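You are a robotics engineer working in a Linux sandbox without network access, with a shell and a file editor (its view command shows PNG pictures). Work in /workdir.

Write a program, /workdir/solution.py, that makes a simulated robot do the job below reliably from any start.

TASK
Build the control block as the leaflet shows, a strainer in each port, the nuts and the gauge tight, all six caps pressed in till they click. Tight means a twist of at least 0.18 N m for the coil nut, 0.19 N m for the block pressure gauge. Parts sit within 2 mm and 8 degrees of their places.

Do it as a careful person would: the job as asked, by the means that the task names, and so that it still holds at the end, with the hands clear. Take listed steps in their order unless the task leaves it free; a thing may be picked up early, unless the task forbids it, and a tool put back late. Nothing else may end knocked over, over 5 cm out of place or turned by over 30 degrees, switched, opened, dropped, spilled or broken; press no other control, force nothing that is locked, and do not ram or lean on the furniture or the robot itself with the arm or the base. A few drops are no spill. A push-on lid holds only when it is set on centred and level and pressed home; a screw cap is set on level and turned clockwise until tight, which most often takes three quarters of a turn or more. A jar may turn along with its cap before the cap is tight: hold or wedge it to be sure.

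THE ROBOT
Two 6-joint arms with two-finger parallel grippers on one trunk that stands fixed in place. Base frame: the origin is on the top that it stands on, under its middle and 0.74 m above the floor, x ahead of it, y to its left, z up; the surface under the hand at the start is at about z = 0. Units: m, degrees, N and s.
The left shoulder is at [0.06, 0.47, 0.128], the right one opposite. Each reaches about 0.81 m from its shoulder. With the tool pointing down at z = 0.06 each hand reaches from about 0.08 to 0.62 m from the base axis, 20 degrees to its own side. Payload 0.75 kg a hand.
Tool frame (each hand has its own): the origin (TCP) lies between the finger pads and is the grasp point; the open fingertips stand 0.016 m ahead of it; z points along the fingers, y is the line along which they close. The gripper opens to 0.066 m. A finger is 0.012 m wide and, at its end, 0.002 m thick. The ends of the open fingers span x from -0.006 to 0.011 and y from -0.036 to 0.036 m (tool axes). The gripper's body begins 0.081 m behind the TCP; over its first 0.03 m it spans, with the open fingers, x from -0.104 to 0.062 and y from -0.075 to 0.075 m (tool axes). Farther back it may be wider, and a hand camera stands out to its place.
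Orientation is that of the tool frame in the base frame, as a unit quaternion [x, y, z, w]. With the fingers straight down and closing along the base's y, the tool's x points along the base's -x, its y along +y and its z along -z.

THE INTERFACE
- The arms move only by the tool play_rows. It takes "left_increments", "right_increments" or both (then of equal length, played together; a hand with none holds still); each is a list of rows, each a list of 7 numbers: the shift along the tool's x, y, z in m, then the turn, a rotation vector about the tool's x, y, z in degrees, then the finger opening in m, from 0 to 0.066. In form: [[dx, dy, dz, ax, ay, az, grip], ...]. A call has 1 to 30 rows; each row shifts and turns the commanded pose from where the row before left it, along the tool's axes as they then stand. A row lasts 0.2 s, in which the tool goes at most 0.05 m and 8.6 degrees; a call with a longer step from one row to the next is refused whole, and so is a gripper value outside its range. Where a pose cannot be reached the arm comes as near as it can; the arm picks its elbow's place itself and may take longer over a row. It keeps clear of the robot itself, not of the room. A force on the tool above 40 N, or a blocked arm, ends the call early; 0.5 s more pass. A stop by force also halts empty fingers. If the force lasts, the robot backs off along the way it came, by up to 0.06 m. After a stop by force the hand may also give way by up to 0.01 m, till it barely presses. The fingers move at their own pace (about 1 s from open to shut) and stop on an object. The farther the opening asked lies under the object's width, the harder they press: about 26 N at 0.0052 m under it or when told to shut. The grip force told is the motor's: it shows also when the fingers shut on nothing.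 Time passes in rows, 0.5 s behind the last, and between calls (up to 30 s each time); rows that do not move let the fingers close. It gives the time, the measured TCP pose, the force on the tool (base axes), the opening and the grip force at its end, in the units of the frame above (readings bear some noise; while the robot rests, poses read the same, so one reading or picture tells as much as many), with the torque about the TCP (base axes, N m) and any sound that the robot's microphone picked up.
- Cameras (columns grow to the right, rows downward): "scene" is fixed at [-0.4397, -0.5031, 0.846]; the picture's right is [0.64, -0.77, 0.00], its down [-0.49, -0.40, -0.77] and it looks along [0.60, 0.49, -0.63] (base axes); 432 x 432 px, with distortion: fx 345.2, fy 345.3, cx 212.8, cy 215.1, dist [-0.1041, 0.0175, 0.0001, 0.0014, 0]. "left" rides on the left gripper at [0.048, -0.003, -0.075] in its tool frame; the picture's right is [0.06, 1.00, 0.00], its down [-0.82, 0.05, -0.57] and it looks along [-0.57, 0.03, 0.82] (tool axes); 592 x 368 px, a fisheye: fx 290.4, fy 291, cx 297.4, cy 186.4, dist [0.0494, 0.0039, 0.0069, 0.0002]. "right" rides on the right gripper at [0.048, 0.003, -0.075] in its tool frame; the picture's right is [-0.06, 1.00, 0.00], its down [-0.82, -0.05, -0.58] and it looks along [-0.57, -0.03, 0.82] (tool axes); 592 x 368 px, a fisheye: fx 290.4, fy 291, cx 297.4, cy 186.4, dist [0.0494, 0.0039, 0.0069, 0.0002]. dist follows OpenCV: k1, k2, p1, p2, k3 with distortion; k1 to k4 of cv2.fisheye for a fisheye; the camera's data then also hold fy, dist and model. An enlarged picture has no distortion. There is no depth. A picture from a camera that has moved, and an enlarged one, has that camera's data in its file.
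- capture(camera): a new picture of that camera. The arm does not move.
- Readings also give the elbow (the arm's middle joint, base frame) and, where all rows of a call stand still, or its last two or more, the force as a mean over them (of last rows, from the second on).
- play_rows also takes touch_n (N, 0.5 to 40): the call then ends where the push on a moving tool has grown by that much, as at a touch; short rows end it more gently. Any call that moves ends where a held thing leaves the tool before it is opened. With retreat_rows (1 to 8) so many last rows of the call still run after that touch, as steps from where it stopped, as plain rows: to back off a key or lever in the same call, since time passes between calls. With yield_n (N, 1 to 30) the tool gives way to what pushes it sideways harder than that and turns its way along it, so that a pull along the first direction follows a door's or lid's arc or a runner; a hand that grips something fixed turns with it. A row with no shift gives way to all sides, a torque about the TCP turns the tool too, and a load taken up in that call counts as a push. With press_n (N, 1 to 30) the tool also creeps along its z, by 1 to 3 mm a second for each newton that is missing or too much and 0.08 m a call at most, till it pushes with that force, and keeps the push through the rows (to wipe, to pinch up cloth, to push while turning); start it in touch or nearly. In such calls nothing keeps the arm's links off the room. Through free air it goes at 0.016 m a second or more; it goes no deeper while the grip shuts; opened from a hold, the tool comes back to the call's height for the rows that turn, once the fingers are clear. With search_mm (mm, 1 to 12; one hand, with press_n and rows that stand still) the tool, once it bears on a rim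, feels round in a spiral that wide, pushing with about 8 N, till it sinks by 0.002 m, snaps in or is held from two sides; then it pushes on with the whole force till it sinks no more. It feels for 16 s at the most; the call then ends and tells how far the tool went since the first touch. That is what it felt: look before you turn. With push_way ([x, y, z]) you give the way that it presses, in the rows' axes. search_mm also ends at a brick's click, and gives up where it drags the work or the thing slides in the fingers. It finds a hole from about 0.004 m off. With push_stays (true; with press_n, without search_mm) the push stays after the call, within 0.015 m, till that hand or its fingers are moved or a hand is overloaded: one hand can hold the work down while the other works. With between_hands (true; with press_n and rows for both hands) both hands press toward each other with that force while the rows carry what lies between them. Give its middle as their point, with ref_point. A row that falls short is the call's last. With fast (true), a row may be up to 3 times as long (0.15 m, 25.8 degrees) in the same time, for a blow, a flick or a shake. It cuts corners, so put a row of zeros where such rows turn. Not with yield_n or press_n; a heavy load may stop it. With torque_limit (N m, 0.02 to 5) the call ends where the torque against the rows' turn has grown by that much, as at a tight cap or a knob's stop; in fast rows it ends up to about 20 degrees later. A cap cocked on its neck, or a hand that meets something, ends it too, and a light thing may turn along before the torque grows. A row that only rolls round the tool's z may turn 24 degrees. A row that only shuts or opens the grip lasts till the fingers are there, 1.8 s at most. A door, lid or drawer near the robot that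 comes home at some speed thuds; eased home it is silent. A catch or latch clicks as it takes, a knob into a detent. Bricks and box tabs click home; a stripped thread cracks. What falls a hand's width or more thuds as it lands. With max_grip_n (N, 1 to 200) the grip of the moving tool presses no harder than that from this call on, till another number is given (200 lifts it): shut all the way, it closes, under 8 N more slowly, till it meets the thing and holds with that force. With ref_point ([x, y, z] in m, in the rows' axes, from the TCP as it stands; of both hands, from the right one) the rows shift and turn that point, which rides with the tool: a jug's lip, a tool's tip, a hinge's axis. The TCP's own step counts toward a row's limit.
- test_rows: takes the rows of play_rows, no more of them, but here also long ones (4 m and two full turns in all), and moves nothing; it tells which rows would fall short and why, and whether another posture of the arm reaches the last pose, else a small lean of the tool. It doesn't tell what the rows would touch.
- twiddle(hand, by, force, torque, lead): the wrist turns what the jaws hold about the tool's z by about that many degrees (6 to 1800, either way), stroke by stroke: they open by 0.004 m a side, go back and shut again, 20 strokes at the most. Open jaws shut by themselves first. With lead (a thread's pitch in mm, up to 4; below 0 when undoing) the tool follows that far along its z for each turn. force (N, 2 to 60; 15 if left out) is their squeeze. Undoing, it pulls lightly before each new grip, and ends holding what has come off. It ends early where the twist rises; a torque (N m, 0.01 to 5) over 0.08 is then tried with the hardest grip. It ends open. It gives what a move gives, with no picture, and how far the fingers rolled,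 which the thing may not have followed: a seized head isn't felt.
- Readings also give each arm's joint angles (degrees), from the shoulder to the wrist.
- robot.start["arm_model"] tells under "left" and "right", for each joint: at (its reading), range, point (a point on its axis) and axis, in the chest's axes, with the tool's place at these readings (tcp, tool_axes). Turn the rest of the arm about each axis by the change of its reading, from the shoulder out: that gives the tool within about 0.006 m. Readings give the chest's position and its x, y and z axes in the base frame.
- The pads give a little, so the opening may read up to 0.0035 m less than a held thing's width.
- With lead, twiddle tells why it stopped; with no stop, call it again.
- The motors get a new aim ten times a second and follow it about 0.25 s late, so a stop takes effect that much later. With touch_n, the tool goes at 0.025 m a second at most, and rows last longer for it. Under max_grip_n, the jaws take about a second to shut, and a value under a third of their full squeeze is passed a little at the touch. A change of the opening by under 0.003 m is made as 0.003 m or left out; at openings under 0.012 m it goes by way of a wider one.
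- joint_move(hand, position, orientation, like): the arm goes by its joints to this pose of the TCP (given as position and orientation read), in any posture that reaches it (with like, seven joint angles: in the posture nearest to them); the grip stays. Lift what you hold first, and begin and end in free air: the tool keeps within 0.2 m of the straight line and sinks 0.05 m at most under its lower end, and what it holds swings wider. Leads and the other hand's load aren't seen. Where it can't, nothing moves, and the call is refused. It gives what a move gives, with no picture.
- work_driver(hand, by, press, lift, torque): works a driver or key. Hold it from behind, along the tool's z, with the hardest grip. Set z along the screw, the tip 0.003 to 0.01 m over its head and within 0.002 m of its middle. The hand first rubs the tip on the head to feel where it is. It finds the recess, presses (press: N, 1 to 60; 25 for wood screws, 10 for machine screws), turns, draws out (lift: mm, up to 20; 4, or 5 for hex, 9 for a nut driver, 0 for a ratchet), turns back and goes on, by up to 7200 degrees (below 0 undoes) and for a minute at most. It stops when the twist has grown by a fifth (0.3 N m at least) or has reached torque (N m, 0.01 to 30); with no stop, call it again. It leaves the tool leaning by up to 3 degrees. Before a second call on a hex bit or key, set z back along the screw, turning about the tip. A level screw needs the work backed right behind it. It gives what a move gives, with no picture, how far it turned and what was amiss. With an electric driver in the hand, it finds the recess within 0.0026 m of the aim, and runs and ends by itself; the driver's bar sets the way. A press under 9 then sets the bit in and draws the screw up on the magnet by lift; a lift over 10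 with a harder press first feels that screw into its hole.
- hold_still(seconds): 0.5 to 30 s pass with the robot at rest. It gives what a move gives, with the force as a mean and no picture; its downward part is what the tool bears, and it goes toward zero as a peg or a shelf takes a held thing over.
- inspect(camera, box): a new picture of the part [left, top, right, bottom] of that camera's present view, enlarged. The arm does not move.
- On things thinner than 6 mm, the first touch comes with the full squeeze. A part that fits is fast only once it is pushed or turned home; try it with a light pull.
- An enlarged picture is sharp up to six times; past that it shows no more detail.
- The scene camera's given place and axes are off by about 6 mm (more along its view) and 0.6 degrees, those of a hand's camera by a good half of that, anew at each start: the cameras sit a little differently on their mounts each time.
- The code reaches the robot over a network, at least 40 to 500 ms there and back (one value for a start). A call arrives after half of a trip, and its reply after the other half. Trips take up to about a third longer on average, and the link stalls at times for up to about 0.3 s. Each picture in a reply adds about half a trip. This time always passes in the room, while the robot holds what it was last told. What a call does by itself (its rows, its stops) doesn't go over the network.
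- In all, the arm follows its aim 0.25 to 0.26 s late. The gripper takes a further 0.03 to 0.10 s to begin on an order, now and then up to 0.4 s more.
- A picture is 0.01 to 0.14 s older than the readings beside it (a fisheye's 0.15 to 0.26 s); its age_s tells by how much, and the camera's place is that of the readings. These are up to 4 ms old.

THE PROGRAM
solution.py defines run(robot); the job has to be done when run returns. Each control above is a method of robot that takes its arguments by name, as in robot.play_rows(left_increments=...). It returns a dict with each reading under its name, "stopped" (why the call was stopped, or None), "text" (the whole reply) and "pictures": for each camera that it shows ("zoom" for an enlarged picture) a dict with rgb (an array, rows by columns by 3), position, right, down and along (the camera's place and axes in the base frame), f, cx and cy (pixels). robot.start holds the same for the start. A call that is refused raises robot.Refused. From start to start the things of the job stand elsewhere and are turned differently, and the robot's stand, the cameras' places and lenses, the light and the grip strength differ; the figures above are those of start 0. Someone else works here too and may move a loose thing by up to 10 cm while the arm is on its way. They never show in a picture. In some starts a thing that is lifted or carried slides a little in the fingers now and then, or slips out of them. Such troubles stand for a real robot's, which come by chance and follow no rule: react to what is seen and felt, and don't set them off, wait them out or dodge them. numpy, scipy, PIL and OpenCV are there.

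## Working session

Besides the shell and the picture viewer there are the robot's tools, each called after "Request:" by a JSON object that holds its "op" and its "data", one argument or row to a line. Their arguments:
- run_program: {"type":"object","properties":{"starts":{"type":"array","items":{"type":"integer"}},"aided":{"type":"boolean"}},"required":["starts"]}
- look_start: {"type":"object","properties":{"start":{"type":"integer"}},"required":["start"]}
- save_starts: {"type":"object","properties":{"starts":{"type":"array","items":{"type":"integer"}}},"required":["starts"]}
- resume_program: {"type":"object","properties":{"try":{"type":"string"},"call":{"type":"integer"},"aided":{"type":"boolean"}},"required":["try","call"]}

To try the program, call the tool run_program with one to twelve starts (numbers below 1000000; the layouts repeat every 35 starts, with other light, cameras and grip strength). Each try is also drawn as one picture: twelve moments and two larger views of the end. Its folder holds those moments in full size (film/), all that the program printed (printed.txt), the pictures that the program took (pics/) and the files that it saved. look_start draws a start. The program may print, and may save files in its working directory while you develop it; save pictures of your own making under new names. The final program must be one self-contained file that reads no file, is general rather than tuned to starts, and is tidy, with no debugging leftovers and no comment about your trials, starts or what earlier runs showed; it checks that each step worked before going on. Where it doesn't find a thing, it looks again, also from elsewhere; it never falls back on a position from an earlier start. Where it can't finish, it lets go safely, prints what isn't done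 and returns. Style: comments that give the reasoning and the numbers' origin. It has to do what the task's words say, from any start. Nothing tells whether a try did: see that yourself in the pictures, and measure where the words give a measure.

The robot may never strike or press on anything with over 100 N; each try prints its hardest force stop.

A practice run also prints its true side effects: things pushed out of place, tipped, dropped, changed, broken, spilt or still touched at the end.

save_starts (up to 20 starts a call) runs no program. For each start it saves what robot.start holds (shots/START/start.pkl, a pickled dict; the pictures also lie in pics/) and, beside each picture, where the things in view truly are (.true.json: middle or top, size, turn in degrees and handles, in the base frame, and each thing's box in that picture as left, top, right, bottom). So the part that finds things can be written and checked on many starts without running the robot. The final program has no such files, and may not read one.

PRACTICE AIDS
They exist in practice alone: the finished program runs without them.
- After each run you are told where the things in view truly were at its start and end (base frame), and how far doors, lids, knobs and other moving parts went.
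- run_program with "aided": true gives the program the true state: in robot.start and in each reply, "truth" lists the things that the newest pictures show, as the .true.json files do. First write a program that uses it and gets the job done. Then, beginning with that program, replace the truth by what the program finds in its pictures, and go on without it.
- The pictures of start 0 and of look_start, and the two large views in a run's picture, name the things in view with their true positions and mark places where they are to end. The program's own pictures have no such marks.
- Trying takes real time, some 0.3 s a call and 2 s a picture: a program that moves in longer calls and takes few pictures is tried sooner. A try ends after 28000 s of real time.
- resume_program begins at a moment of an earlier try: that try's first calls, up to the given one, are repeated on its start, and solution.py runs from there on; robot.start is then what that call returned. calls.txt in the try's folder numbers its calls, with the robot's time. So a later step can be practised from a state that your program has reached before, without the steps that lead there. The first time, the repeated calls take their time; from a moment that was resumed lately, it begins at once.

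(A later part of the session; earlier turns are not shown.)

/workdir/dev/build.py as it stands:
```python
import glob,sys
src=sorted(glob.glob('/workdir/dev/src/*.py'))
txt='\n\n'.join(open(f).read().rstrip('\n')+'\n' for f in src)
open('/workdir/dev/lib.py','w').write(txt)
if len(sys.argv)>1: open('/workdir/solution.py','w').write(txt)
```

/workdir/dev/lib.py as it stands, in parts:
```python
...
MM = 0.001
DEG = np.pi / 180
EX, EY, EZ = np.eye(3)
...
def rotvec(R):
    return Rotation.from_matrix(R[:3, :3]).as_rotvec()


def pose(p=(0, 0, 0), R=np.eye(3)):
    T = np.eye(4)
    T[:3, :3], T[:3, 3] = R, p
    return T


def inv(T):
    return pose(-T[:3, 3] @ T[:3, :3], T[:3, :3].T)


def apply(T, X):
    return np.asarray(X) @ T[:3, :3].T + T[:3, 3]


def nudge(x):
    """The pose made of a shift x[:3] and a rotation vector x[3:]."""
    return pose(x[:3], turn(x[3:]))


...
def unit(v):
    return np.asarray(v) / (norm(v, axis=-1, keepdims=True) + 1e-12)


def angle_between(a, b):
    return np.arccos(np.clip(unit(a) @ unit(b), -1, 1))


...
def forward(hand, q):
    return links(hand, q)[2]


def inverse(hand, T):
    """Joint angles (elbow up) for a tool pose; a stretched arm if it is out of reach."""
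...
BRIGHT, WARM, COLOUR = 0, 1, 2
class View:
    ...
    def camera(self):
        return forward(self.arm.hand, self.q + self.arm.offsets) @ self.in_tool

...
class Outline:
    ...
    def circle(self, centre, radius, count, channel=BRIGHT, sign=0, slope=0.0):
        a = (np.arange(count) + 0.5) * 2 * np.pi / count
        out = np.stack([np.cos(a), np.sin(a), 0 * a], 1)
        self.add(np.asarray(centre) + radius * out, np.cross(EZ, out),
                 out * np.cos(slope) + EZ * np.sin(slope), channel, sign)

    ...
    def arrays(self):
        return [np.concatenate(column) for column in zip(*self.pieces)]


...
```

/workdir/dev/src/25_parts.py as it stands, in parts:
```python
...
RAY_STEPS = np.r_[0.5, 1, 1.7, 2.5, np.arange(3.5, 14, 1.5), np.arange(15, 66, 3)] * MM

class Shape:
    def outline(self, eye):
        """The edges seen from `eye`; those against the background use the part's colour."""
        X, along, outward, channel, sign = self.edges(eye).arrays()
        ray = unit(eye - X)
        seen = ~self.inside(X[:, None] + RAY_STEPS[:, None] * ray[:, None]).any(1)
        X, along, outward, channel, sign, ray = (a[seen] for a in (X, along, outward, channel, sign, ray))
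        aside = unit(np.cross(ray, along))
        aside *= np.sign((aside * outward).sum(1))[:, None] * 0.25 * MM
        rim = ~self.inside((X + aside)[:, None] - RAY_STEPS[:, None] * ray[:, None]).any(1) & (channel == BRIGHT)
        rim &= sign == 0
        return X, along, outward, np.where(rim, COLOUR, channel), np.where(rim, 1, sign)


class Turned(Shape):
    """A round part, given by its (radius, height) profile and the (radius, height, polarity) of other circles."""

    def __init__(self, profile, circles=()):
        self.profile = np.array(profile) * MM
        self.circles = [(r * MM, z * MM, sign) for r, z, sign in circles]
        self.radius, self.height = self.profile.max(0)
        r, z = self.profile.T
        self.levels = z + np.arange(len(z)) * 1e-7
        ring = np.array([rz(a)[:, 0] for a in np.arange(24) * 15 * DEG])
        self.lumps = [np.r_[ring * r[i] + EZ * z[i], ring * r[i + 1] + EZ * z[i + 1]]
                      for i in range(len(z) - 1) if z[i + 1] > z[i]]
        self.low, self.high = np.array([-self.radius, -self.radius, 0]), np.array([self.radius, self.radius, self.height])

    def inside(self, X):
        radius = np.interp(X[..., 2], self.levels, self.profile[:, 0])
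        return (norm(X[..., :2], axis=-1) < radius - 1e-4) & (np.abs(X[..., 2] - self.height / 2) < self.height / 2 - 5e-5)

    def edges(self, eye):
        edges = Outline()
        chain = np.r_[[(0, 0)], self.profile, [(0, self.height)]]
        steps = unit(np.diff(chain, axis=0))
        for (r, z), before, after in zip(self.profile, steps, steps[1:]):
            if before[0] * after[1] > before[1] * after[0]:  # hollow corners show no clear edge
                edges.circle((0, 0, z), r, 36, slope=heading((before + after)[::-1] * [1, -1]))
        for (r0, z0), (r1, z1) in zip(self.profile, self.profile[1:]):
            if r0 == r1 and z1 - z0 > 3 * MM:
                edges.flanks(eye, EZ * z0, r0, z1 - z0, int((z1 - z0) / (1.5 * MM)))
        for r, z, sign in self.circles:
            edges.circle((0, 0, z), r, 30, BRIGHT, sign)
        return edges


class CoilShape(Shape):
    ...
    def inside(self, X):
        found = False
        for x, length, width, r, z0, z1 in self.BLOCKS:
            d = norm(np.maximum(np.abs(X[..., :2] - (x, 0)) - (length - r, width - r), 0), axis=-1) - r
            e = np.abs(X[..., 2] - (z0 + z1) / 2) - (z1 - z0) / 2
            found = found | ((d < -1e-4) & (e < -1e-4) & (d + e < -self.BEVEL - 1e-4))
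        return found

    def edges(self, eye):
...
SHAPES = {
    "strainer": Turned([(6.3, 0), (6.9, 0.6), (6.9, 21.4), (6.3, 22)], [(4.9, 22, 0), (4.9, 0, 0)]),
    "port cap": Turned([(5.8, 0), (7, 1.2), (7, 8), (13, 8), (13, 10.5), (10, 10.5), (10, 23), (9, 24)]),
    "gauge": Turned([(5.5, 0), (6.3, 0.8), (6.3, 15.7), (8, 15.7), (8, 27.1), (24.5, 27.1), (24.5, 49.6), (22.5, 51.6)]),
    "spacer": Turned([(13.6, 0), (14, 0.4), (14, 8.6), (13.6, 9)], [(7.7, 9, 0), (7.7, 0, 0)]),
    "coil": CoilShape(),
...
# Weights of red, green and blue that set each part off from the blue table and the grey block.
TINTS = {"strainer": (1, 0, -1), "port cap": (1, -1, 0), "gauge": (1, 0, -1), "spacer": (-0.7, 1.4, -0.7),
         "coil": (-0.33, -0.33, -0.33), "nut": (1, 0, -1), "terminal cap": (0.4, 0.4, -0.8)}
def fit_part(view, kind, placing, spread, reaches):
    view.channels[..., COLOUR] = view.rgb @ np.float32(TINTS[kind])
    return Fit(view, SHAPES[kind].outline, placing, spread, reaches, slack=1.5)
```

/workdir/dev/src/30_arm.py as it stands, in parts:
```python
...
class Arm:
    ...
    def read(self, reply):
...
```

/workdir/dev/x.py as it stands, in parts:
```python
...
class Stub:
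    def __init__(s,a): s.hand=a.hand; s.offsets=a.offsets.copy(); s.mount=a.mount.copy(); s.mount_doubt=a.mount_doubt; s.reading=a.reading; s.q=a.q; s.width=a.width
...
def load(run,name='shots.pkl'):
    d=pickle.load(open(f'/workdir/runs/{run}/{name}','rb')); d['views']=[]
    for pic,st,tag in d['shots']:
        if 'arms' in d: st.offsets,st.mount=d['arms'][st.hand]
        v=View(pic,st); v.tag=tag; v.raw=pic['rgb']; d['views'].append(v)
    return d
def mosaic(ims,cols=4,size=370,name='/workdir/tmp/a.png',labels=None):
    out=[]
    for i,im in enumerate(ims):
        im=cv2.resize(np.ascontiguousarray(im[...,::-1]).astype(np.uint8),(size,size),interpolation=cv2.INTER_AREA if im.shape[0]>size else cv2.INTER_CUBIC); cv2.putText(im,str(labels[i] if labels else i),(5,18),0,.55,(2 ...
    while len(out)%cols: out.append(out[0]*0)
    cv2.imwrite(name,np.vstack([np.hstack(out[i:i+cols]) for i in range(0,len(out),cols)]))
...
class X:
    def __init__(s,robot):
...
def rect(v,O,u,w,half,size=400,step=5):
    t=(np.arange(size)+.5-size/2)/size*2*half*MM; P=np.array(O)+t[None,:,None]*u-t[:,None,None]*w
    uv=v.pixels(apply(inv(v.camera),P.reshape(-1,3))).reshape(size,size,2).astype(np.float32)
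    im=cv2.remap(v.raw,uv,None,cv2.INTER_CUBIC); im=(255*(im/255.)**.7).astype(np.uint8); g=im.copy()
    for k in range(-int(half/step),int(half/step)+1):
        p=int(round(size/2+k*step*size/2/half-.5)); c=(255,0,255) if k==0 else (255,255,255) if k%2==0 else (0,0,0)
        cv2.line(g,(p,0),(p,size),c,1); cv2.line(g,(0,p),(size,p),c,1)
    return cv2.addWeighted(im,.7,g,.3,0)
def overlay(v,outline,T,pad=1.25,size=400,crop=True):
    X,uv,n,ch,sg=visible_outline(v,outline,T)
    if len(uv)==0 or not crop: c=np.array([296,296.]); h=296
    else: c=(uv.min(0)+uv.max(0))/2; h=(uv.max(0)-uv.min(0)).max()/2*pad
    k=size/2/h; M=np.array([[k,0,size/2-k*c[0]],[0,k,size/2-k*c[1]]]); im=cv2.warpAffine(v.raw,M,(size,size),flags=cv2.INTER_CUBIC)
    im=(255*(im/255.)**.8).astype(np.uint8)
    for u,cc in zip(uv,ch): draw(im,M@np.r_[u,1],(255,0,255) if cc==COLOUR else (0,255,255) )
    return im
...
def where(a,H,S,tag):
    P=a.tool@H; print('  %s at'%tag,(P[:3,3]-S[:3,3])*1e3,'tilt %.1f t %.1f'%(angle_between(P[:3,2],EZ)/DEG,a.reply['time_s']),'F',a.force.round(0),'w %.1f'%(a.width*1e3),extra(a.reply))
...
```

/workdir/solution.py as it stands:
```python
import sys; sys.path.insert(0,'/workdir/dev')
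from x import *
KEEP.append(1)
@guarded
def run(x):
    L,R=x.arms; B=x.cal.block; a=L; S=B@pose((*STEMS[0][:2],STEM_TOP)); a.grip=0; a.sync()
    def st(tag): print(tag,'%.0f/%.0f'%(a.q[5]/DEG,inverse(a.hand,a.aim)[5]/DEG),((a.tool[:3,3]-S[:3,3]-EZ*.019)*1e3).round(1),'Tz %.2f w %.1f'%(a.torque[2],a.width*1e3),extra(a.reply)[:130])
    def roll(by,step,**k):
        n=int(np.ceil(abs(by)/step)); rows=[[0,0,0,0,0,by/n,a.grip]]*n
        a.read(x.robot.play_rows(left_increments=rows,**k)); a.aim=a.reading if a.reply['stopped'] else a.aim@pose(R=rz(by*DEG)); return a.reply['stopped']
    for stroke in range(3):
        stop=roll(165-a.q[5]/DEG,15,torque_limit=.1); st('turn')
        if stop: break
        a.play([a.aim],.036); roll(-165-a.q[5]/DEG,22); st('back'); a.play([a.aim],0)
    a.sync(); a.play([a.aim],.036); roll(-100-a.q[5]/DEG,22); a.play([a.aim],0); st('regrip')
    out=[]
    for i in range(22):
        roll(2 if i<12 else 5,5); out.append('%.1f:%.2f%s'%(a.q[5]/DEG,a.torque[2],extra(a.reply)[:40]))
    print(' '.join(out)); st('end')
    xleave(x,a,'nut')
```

```bash
cd /workdir
python3 - <<'E'
import sys; sys.path.insert(0,'dev')
from x import *
def jac(h,q):
    T=forward(h,q); return np.array([np.r_[(forward(h,q+d)-T)[:3,3],rotvec(forward(h,q+d)[:3,:3]@T[:3,:3].T)] for d in np.eye(6)*1e-5]).T/1e-5
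L=[e for e in pickle.load(open('runs/008_start7/log.pkl','rb')) if 'tag' in e]
D=[];Tq=[]
for e in L:
    r=e['r']; j=r['left_joint angles']; q=np.radians([-j[0],j[1],j[3],-j[4],j[5],-j[6]]); 
    D.append(inverse('left',pose(e['P'],e['C']))-q); Tq.append(jac('left',q).T@np.r_[r['left_wrist_force'],r['left_wrist_torque']])
D=np.array(D);Tq=np.array(Tq)
for j in range(6):
    k,c=np.polyfit(D[:,j],Tq[:,j],1); print(j,'K %.1f c %.2f corr %.2f sd tau %.2f sd d %.2f'%(k,c,np.corrcoef(D[:,j],Tq[:,j])[0,1],Tq[:,j].std(),D[:,j].std()/DEG))
print(Tq[::6].round(2).T)
log=load('012_start2')['log']; 
for j in (0,1,2):
    E=[e for e in log if e[0]=='j%d'%j]; d=np.array([(e[1]-e[2])[j] for e in E]); t=np.array([jac('left',e[2])[:3,j]@e[4] for e in E]); print(j,np.polyfit(d,t,1),np.corrcoef(d,t)[0,1])
E
```

```text
0 K -58.8 c 0.06 corr -0.62 sd tau 0.36 sd d 0.22
1 K -31.0 c 0.06 corr -0.27 sd tau 1.09 sd d 0.55
2 K -166.9 c 1.55 corr -0.30 sd tau 2.16 sd d 0.22
3 K -12.6 c -0.07 corr -0.20 sd tau 0.14 sd d 0.13
4 K -210.5 c -1.00 corr -0.50 sd tau 1.65 sd d 0.23
5 K -16.1 c -0.00 corr -0.73 sd tau 0.09 sd d 0.24
[[-0.11 -0.16 -0.75  0.58  0.43  0.52 -0.12 -0.55 -0.26 -0.31 -0.67  0.58 -0.16 -0.   -0.19  0.38 -0.17 -0.51  0.53  0.18  0.22  0.19  0.34  0.23]
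 [ 1.57 -0.47 -0.06  1.72  1.94 -0.31  0.9  -1.22 -0.05  0.23  0.81 -0.11 -0.45  0.62 -0.33  0.63  1.56  2.46  1.12  0.07 -1.48 -0.51 -0.68  0.32]
 [ 4.2  -0.73  1.05  3.32  4.32 -0.95  2.26 -3.26  0.4   1.11  1.16  0.17 -0.87  2.29  0.75  0.15  0.61  1.05 -1.32 -0.78 -1.28  0.79  0.02 -0.2 ]
 [-0.19 -0.09 -0.28  0.2   0.1   0.25 -0.11 -0.15 -0.04 -0.16 -0.27  0.18 -0.12 -0.11 -0.2   0.26  0.01 -0.13  0.28 -0.03  0.02 -0.    0.1   0.19]
 [ 3.16 -0.49  0.98  2.22  3.1  -0.8   1.81 -2.44  0.38  0.9   0.59  0.27 -0.53  1.97  0.91 -0.13 -0.36 -0.44 -1.86 -0.74 -0.33  1.16  0.43 -0.45]
 [-0.13 -0.16 -0.01  0.05  0.08  0.01 -0.03 -0.01 -0.    0.06 -0.04  0.05 -0.03 -0.14 -0.12  0.04  0.12  0.04  0.06 -0.1  -0.15 -0.08 -0.05  0.13]]
0 [-54.33   0.03] -0.931974558808336
1 [-52.24  -0.61] -0.8911185245593055
2 [-414.16   -3.93] -0.7870988818524761
```

```bash
cd /workdir; python3 - <<'E'
import sys; sys.path.insert(0,'dev')
from x import *
d=load('014_start2'); V=d['views']; d2=load('012_start2'); W=[v for v in d2['views'] if v.tag=='gauge']
T=V[14].camera@V[14].tag[2]
mosaic([V[16].raw,rect(V[14],apply(T,(0,0,.0516)),EX,EY,30,592),cv2.resize(W[2].raw[240:500,170:430],(592,592),interpolation=cv2.INTER_CUBIC)],3,592)
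E
```

```text
(no output)
```

View /workdir/tmp/a.png

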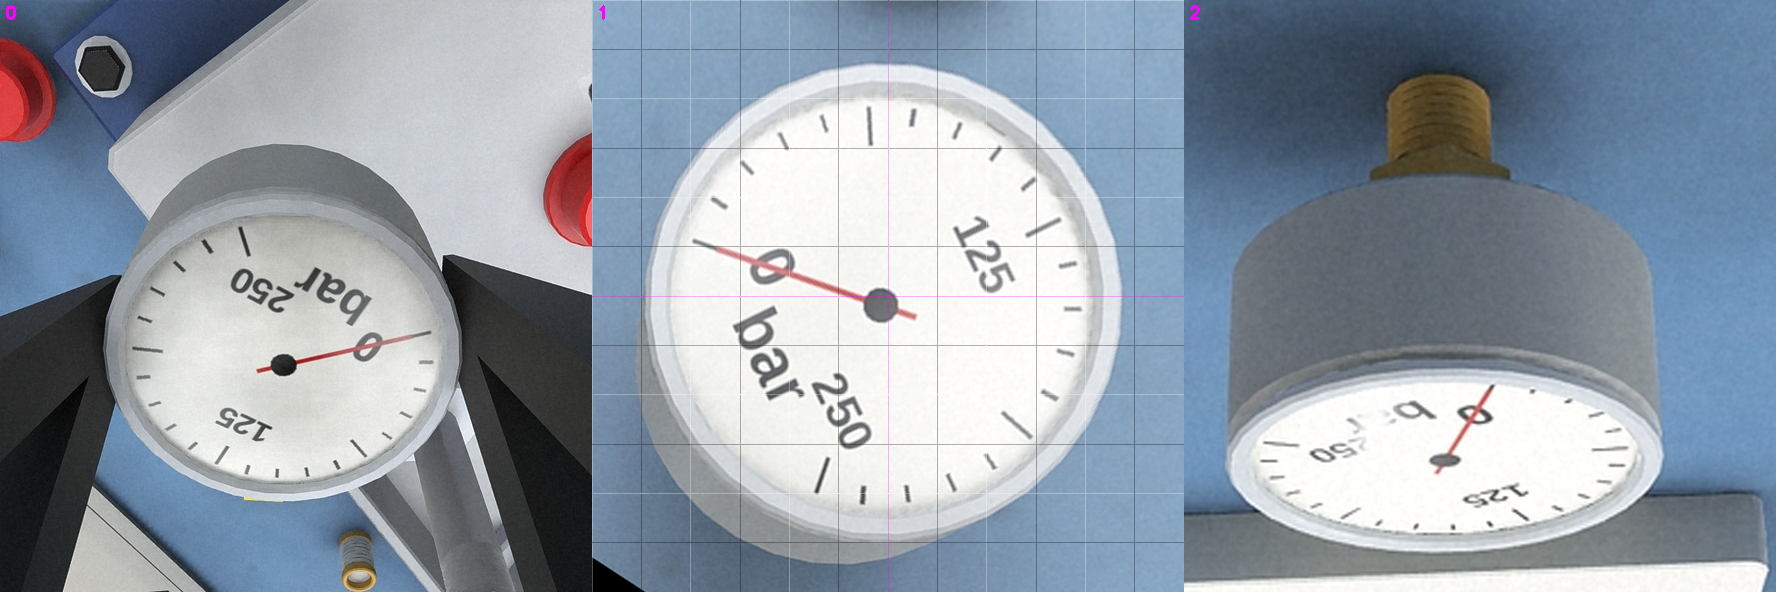

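```bash
cd /workdir; python3 - <<'E'
s=open('dev/src/25_parts.py').read()
s=s.replace('''        rim &= sign == 0
        return X, along, outward, np.where(rim, COLOUR, channel), np.where(rim, 1, sign)''','''        rim &= sign == 0
        return X, along, outward, np.where(rim, COLOUR, channel), np.where(rim, self.polarity, sign)''')
s=s.replace('''class Shape:
''','''class Shape:
    polarity = 1

''')
s=s.replace('''    def __init__(self, profile, circles=()):
''','''    def __init__(self, profile, circles=(), polarity=1):
        self.polarity = polarity
''').replace('"gauge": (1, 0, -1)','"gauge": (1, 0, -0.5)')
s=s.replace("edges.circle((0, 0, z), r, 30, BRIGHT, sign)","edges.circle((0, 0, z), r, int(10 + 2.5 * r / MM), BRIGHT, sign)").replace("edges.circle((0, 0, z), r, 36, slope","edges.circle((0, 0, z), r, int(20 + 1.5 * r / MM), slope")
open('dev/src/25_parts.py','w').write(s)
E
python3 dev/build.py; cat > dev/t5.py <<'E'
import sys; sys.path.insert(0,'/workdir/dev')
from x import *
V=load('014_start2')['views']; W=[v for v in load('012_start2')['views'] if v.tag=='gauge']
G=pose((.2027,-.191,0)); k='gauge'
views=[(v,G,0) for v in W+[V[14]]]+[(V[i],V[i].camera@V[i].tag[2],1) for i in (15,16)]
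p=np.array([6.3,15.7,27.1,23.6,24.3,48,51.6,.9,21.6,51,1.7,51.5,1.])
mk=lambda p:Turned([(p[0]-.8,0),(p[0],.8),(p[0],p[1]),(8,p[1]),(8,p[2]),(p[3]-p[12],p[2]),(p[3],p[2]+p[12]),(p[3],p[5]),(p[4],p[5]),(p[4],p[6]-p[7]),(p[4]-p[7],p[6])],[(p[8],p[6],1),(p[10],p[6],-1)],0)
Ts=[T for _,T,_ in views]
def ev(p,re,keep=False):
    SHAPES[k]=mk(p); s=0; out=[]; ims=[]
    for n,(v,T0,free) in enumerate(views):
        C=inv(v.camera); T=Ts[n]
        f=fit_part(v,k,lambda x:C@T@pose((0,0,.04))@nudge(x)@pose((0,0,-.04)),[.005,.005,.003 if free or n in(0,3) else .0003]+[.03 if free else .0005]*2+[1e-4],re); s+=f.score
        if keep: Ts[n]=v.camera@f.T; out.append('%s %.1f %.2f'%(((Ts[n][:3,3]-T0[:3,3])*1000).round(1),angle_between(Ts[n][:3,2],EZ)/DEG,f.score)); ims.append(overlay(v,SHAPES[k].outline,f.T,1.1,500))
    if keep: print(p,'%.2f'%(s/len(views)),*out); mosaic(ims,3,500)
    return s
best=ev(p,(16,8,4,3),True)
for st in (1.,.5,.5,.3,.2,.2,.1):
    for j in range(len(p)):
        for sg in (1,-1):
            q=p.copy(); q[j]+=sg*st
            if q[j]<.2 or q[4]<q[3]: continue
            s=ev(q,(6,4,3))
            if s>best+.003: best,p=s,q; break
ev(p,(6,4,3),True)
E
python3 dev/t5.py
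```

```text
[ 6.3 15.7 27.1 23.6 24.3 48.  51.6  0.9 21.6 51.   1.7 51.5  1. ] 0.47 [-1.  -1.   1.3] 0.0 0.51 [-1.4 -1.9 -0.4] 0.0 0.40 [-1.8  0.6  0.1] 0.0 0.49 [-0.5 -0.2 -3.4] 0.0 0.51 [-0.7 -2.2  0.5] 2.2 0.45 [-1.4 -2.2  0.5] 2.6 0.47
[ 6.1 17.2 27.1 24.3 24.3 47.7 50.5  0.5 21.  51.   2.1 51.5  0.9] 0.66 [-0.5 -0.3  0.5] 0.0 0.72 [-0.7 -1.  -0.3] 0.0 0.60 [-1.3  0.6  0.5] 0.0 0.60 [-0.6 -0.3  0.2] 0.0 0.75 [-0.4 -0.8  0.3] 1.0 0.63 [-0.7 -0.7  0.2] 1.3 0.63
```

View /workdir/tmp/a.png

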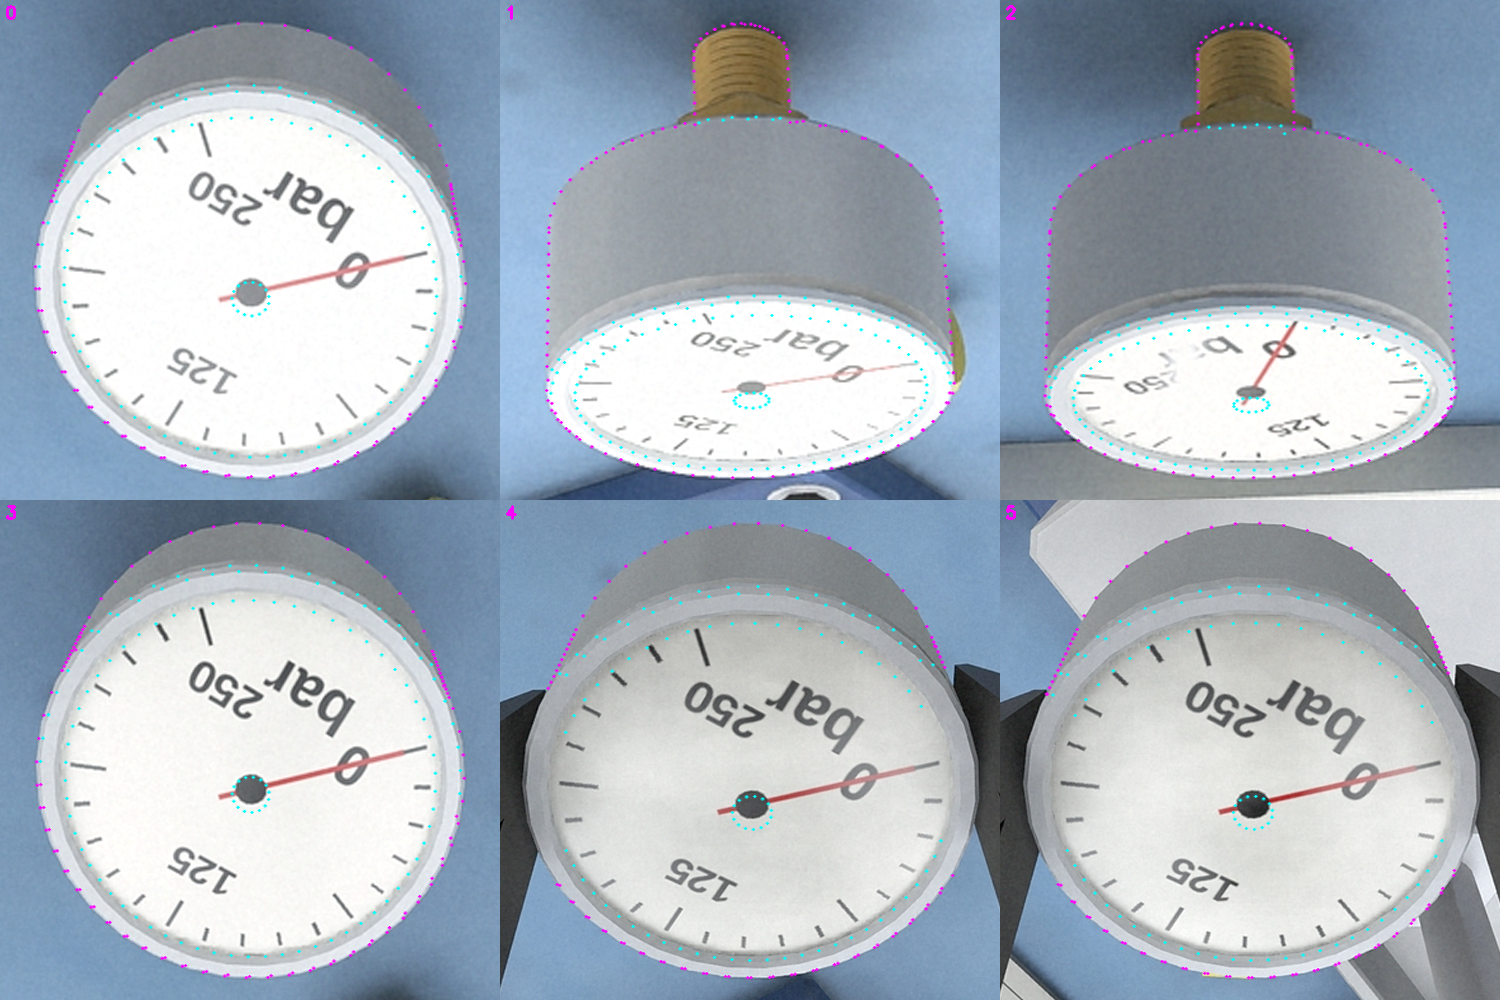

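```bash
cd /workdir; sed -i 's/^p=np.array.*/p=np.array([6.1,17.2,27.1,24.1,24.3,47.7,50.5,.6,21.6,48.6,1.7,48.6,.9,22.])/; s/\[(p\[8\],p\[6\],1),(p\[10\],p\[6\],-1)\]/[(p[13],p[6],0),(p[10],p[11],-1)]/' dev/t5.py; python3 - <<'E'
s=open('dev/src/25_parts.py').read()
s=s.replace('''        X, along, outward, channel, sign = self.edges(eye).arrays()
        ray = unit(eye - X)
        seen = ~self.inside(X[:, None] + RAY_STEPS[:, None] * ray[:, None]).any(1)
''','''        X, along, outward, channel, sign = self.edges(eye).arrays()
        ray = unit(eye - X)
        sunk = np.where(self.inside(X), 4 * MM, 0)[:, None, None]  # the gauge's hub lies under its rim
        seen = ~self.inside(X[:, None] + (RAY_STEPS[:, None] + sunk) * ray[:, None]).any(1)
''')
open('dev/src/25_parts.py','w').write(s)
E
python3 dev/build.py; python3 dev/t5.py
```

```text
[ 6.1 17.2 27.1 24.1 24.3 47.7 50.5  0.6 21.6 48.6  1.7 48.6  0.9 22. ] 0.77 [-0.6 -0.5  1.4] 0.0 0.84 [-1.2 -1.7  0.1] 0.0 0.66 [-2.   0.6  0.8] 0.0 0.72 [-0.7 -0.5  0.9] 0.0 0.80 [-0.8 -1.2  0.8] 1.0 0.79 [-1.  -1.2  0.8] 1.6 0.80
[ 5.3 17.2 27.  24.3 24.3 47.4 50.5  0.5 21.6 48.6  1.8 48.8  0.9 22.2] 0.84 [-0.5 -0.3  0.7] 0.0 0.90 [-1.  -1.3 -0.1] 0.0 0.70 [-1.5  0.6  0.6] 0.0 0.78 [-0.6 -0.3  0.3] 0.0 0.90 [-0.4 -0.7  0.2] 1.0 0.87 [-0.7 -0.7  0.2] 1.2 0.88
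```

```bash
cd /workdir && ls -la . dev dev/src && wc -l dev/src/*.py dev/x.py
```

```text
.:
total 44
drwxr-xr-x  8 agent agent 4096 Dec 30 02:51 .
drwxr-xr-x 22 root  root  4096 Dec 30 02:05 ..
drwxr-xr-x  4 agent agent 4096 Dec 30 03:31 dev
drwxr-xr-x  2 agent agent 4096 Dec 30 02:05 pics
drwxr-xr-x 19 agent agent 4096 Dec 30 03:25 runs
drwxr-xr-x 22 agent agent 4096 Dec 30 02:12 shots
-rw-r--r--  1 agent agent 1129 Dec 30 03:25 solution.py
drwxr-xr-x  3 agent agent 4096 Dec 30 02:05 start0
drwxr-xr-x  2 agent agent 4096 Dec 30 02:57 tmp

dev:
total 132
drwxr-xr-x 4 agent agent  4096 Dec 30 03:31 .
drwxr-xr-x 8 agent agent  4096 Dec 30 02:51 ..
drwxr-xr-x 2 agent agent  4096 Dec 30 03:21 __pycache__
-rw-r--r-- 1 agent agent  4228 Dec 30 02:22 ba0.py
-rw-r--r-- 1 agent agent  6133 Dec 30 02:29 ba1.py
-rw-r--r-- 1 agent agent   233 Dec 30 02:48 build.py
-rw-r--r-- 1 agent agent  3420 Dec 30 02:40 fitter.py
-rw-r--r-- 1 agent agent  1139 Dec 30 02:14 geo.py
-rw-r--r-- 1 agent agent  1561 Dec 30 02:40 k1.py
-rw-r--r-- 1 agent agent  2506 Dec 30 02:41 k2.py
-rw-r--r-- 1 agent agent  2879 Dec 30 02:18 kin.py
-rw-r--r-- 1 agent agent 38033 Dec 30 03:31 lib.py
drwxr-xr-x 2 agent agent  4096 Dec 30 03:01 src
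-rw-r--r-- 1 agent agent  1038 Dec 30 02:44 t1.py
-rw-r--r-- 1 agent agent  1034 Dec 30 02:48 t2.py
-rw-r--r-- 1 agent agent   995 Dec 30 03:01 t3.py
-rw-r--r-- 1 agent agent  2486 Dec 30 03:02 t4.py
-rw-r--r-- 1 agent agent  1474 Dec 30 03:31 t5.py
-rw-r--r-- 1 agent agent  2455 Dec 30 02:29 vis0.py
-rw-r--r-- 1 agent agent  9464 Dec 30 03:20 x.py

dev/src:
total 52
drwxr-xr-x 2 agent agent  4096 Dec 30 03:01 .
drwxr-xr-x 4 agent agent  4096 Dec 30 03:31 ..
-rw-r--r-- 1 agent agent  3619 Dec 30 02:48 10_geom.py
-rw-r--r-- 1 agent agent 14800 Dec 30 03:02 20_vision.py
-rw-r--r-- 1 agent agent  6347 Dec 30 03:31 25_parts.py
-rw-r--r-- 1 agent agent  7653 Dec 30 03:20 30_arm.py
-rw-r--r-- 1 agent agent  5606 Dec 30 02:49 40_room.py
  133 dev/src/10_geom.py
  295 dev/src/20_vision.py
  113 dev/src/25_parts.py
  148 dev/src/30_arm.py
  117 dev/src/40_room.py
  137 dev/x.py
  943 total
```

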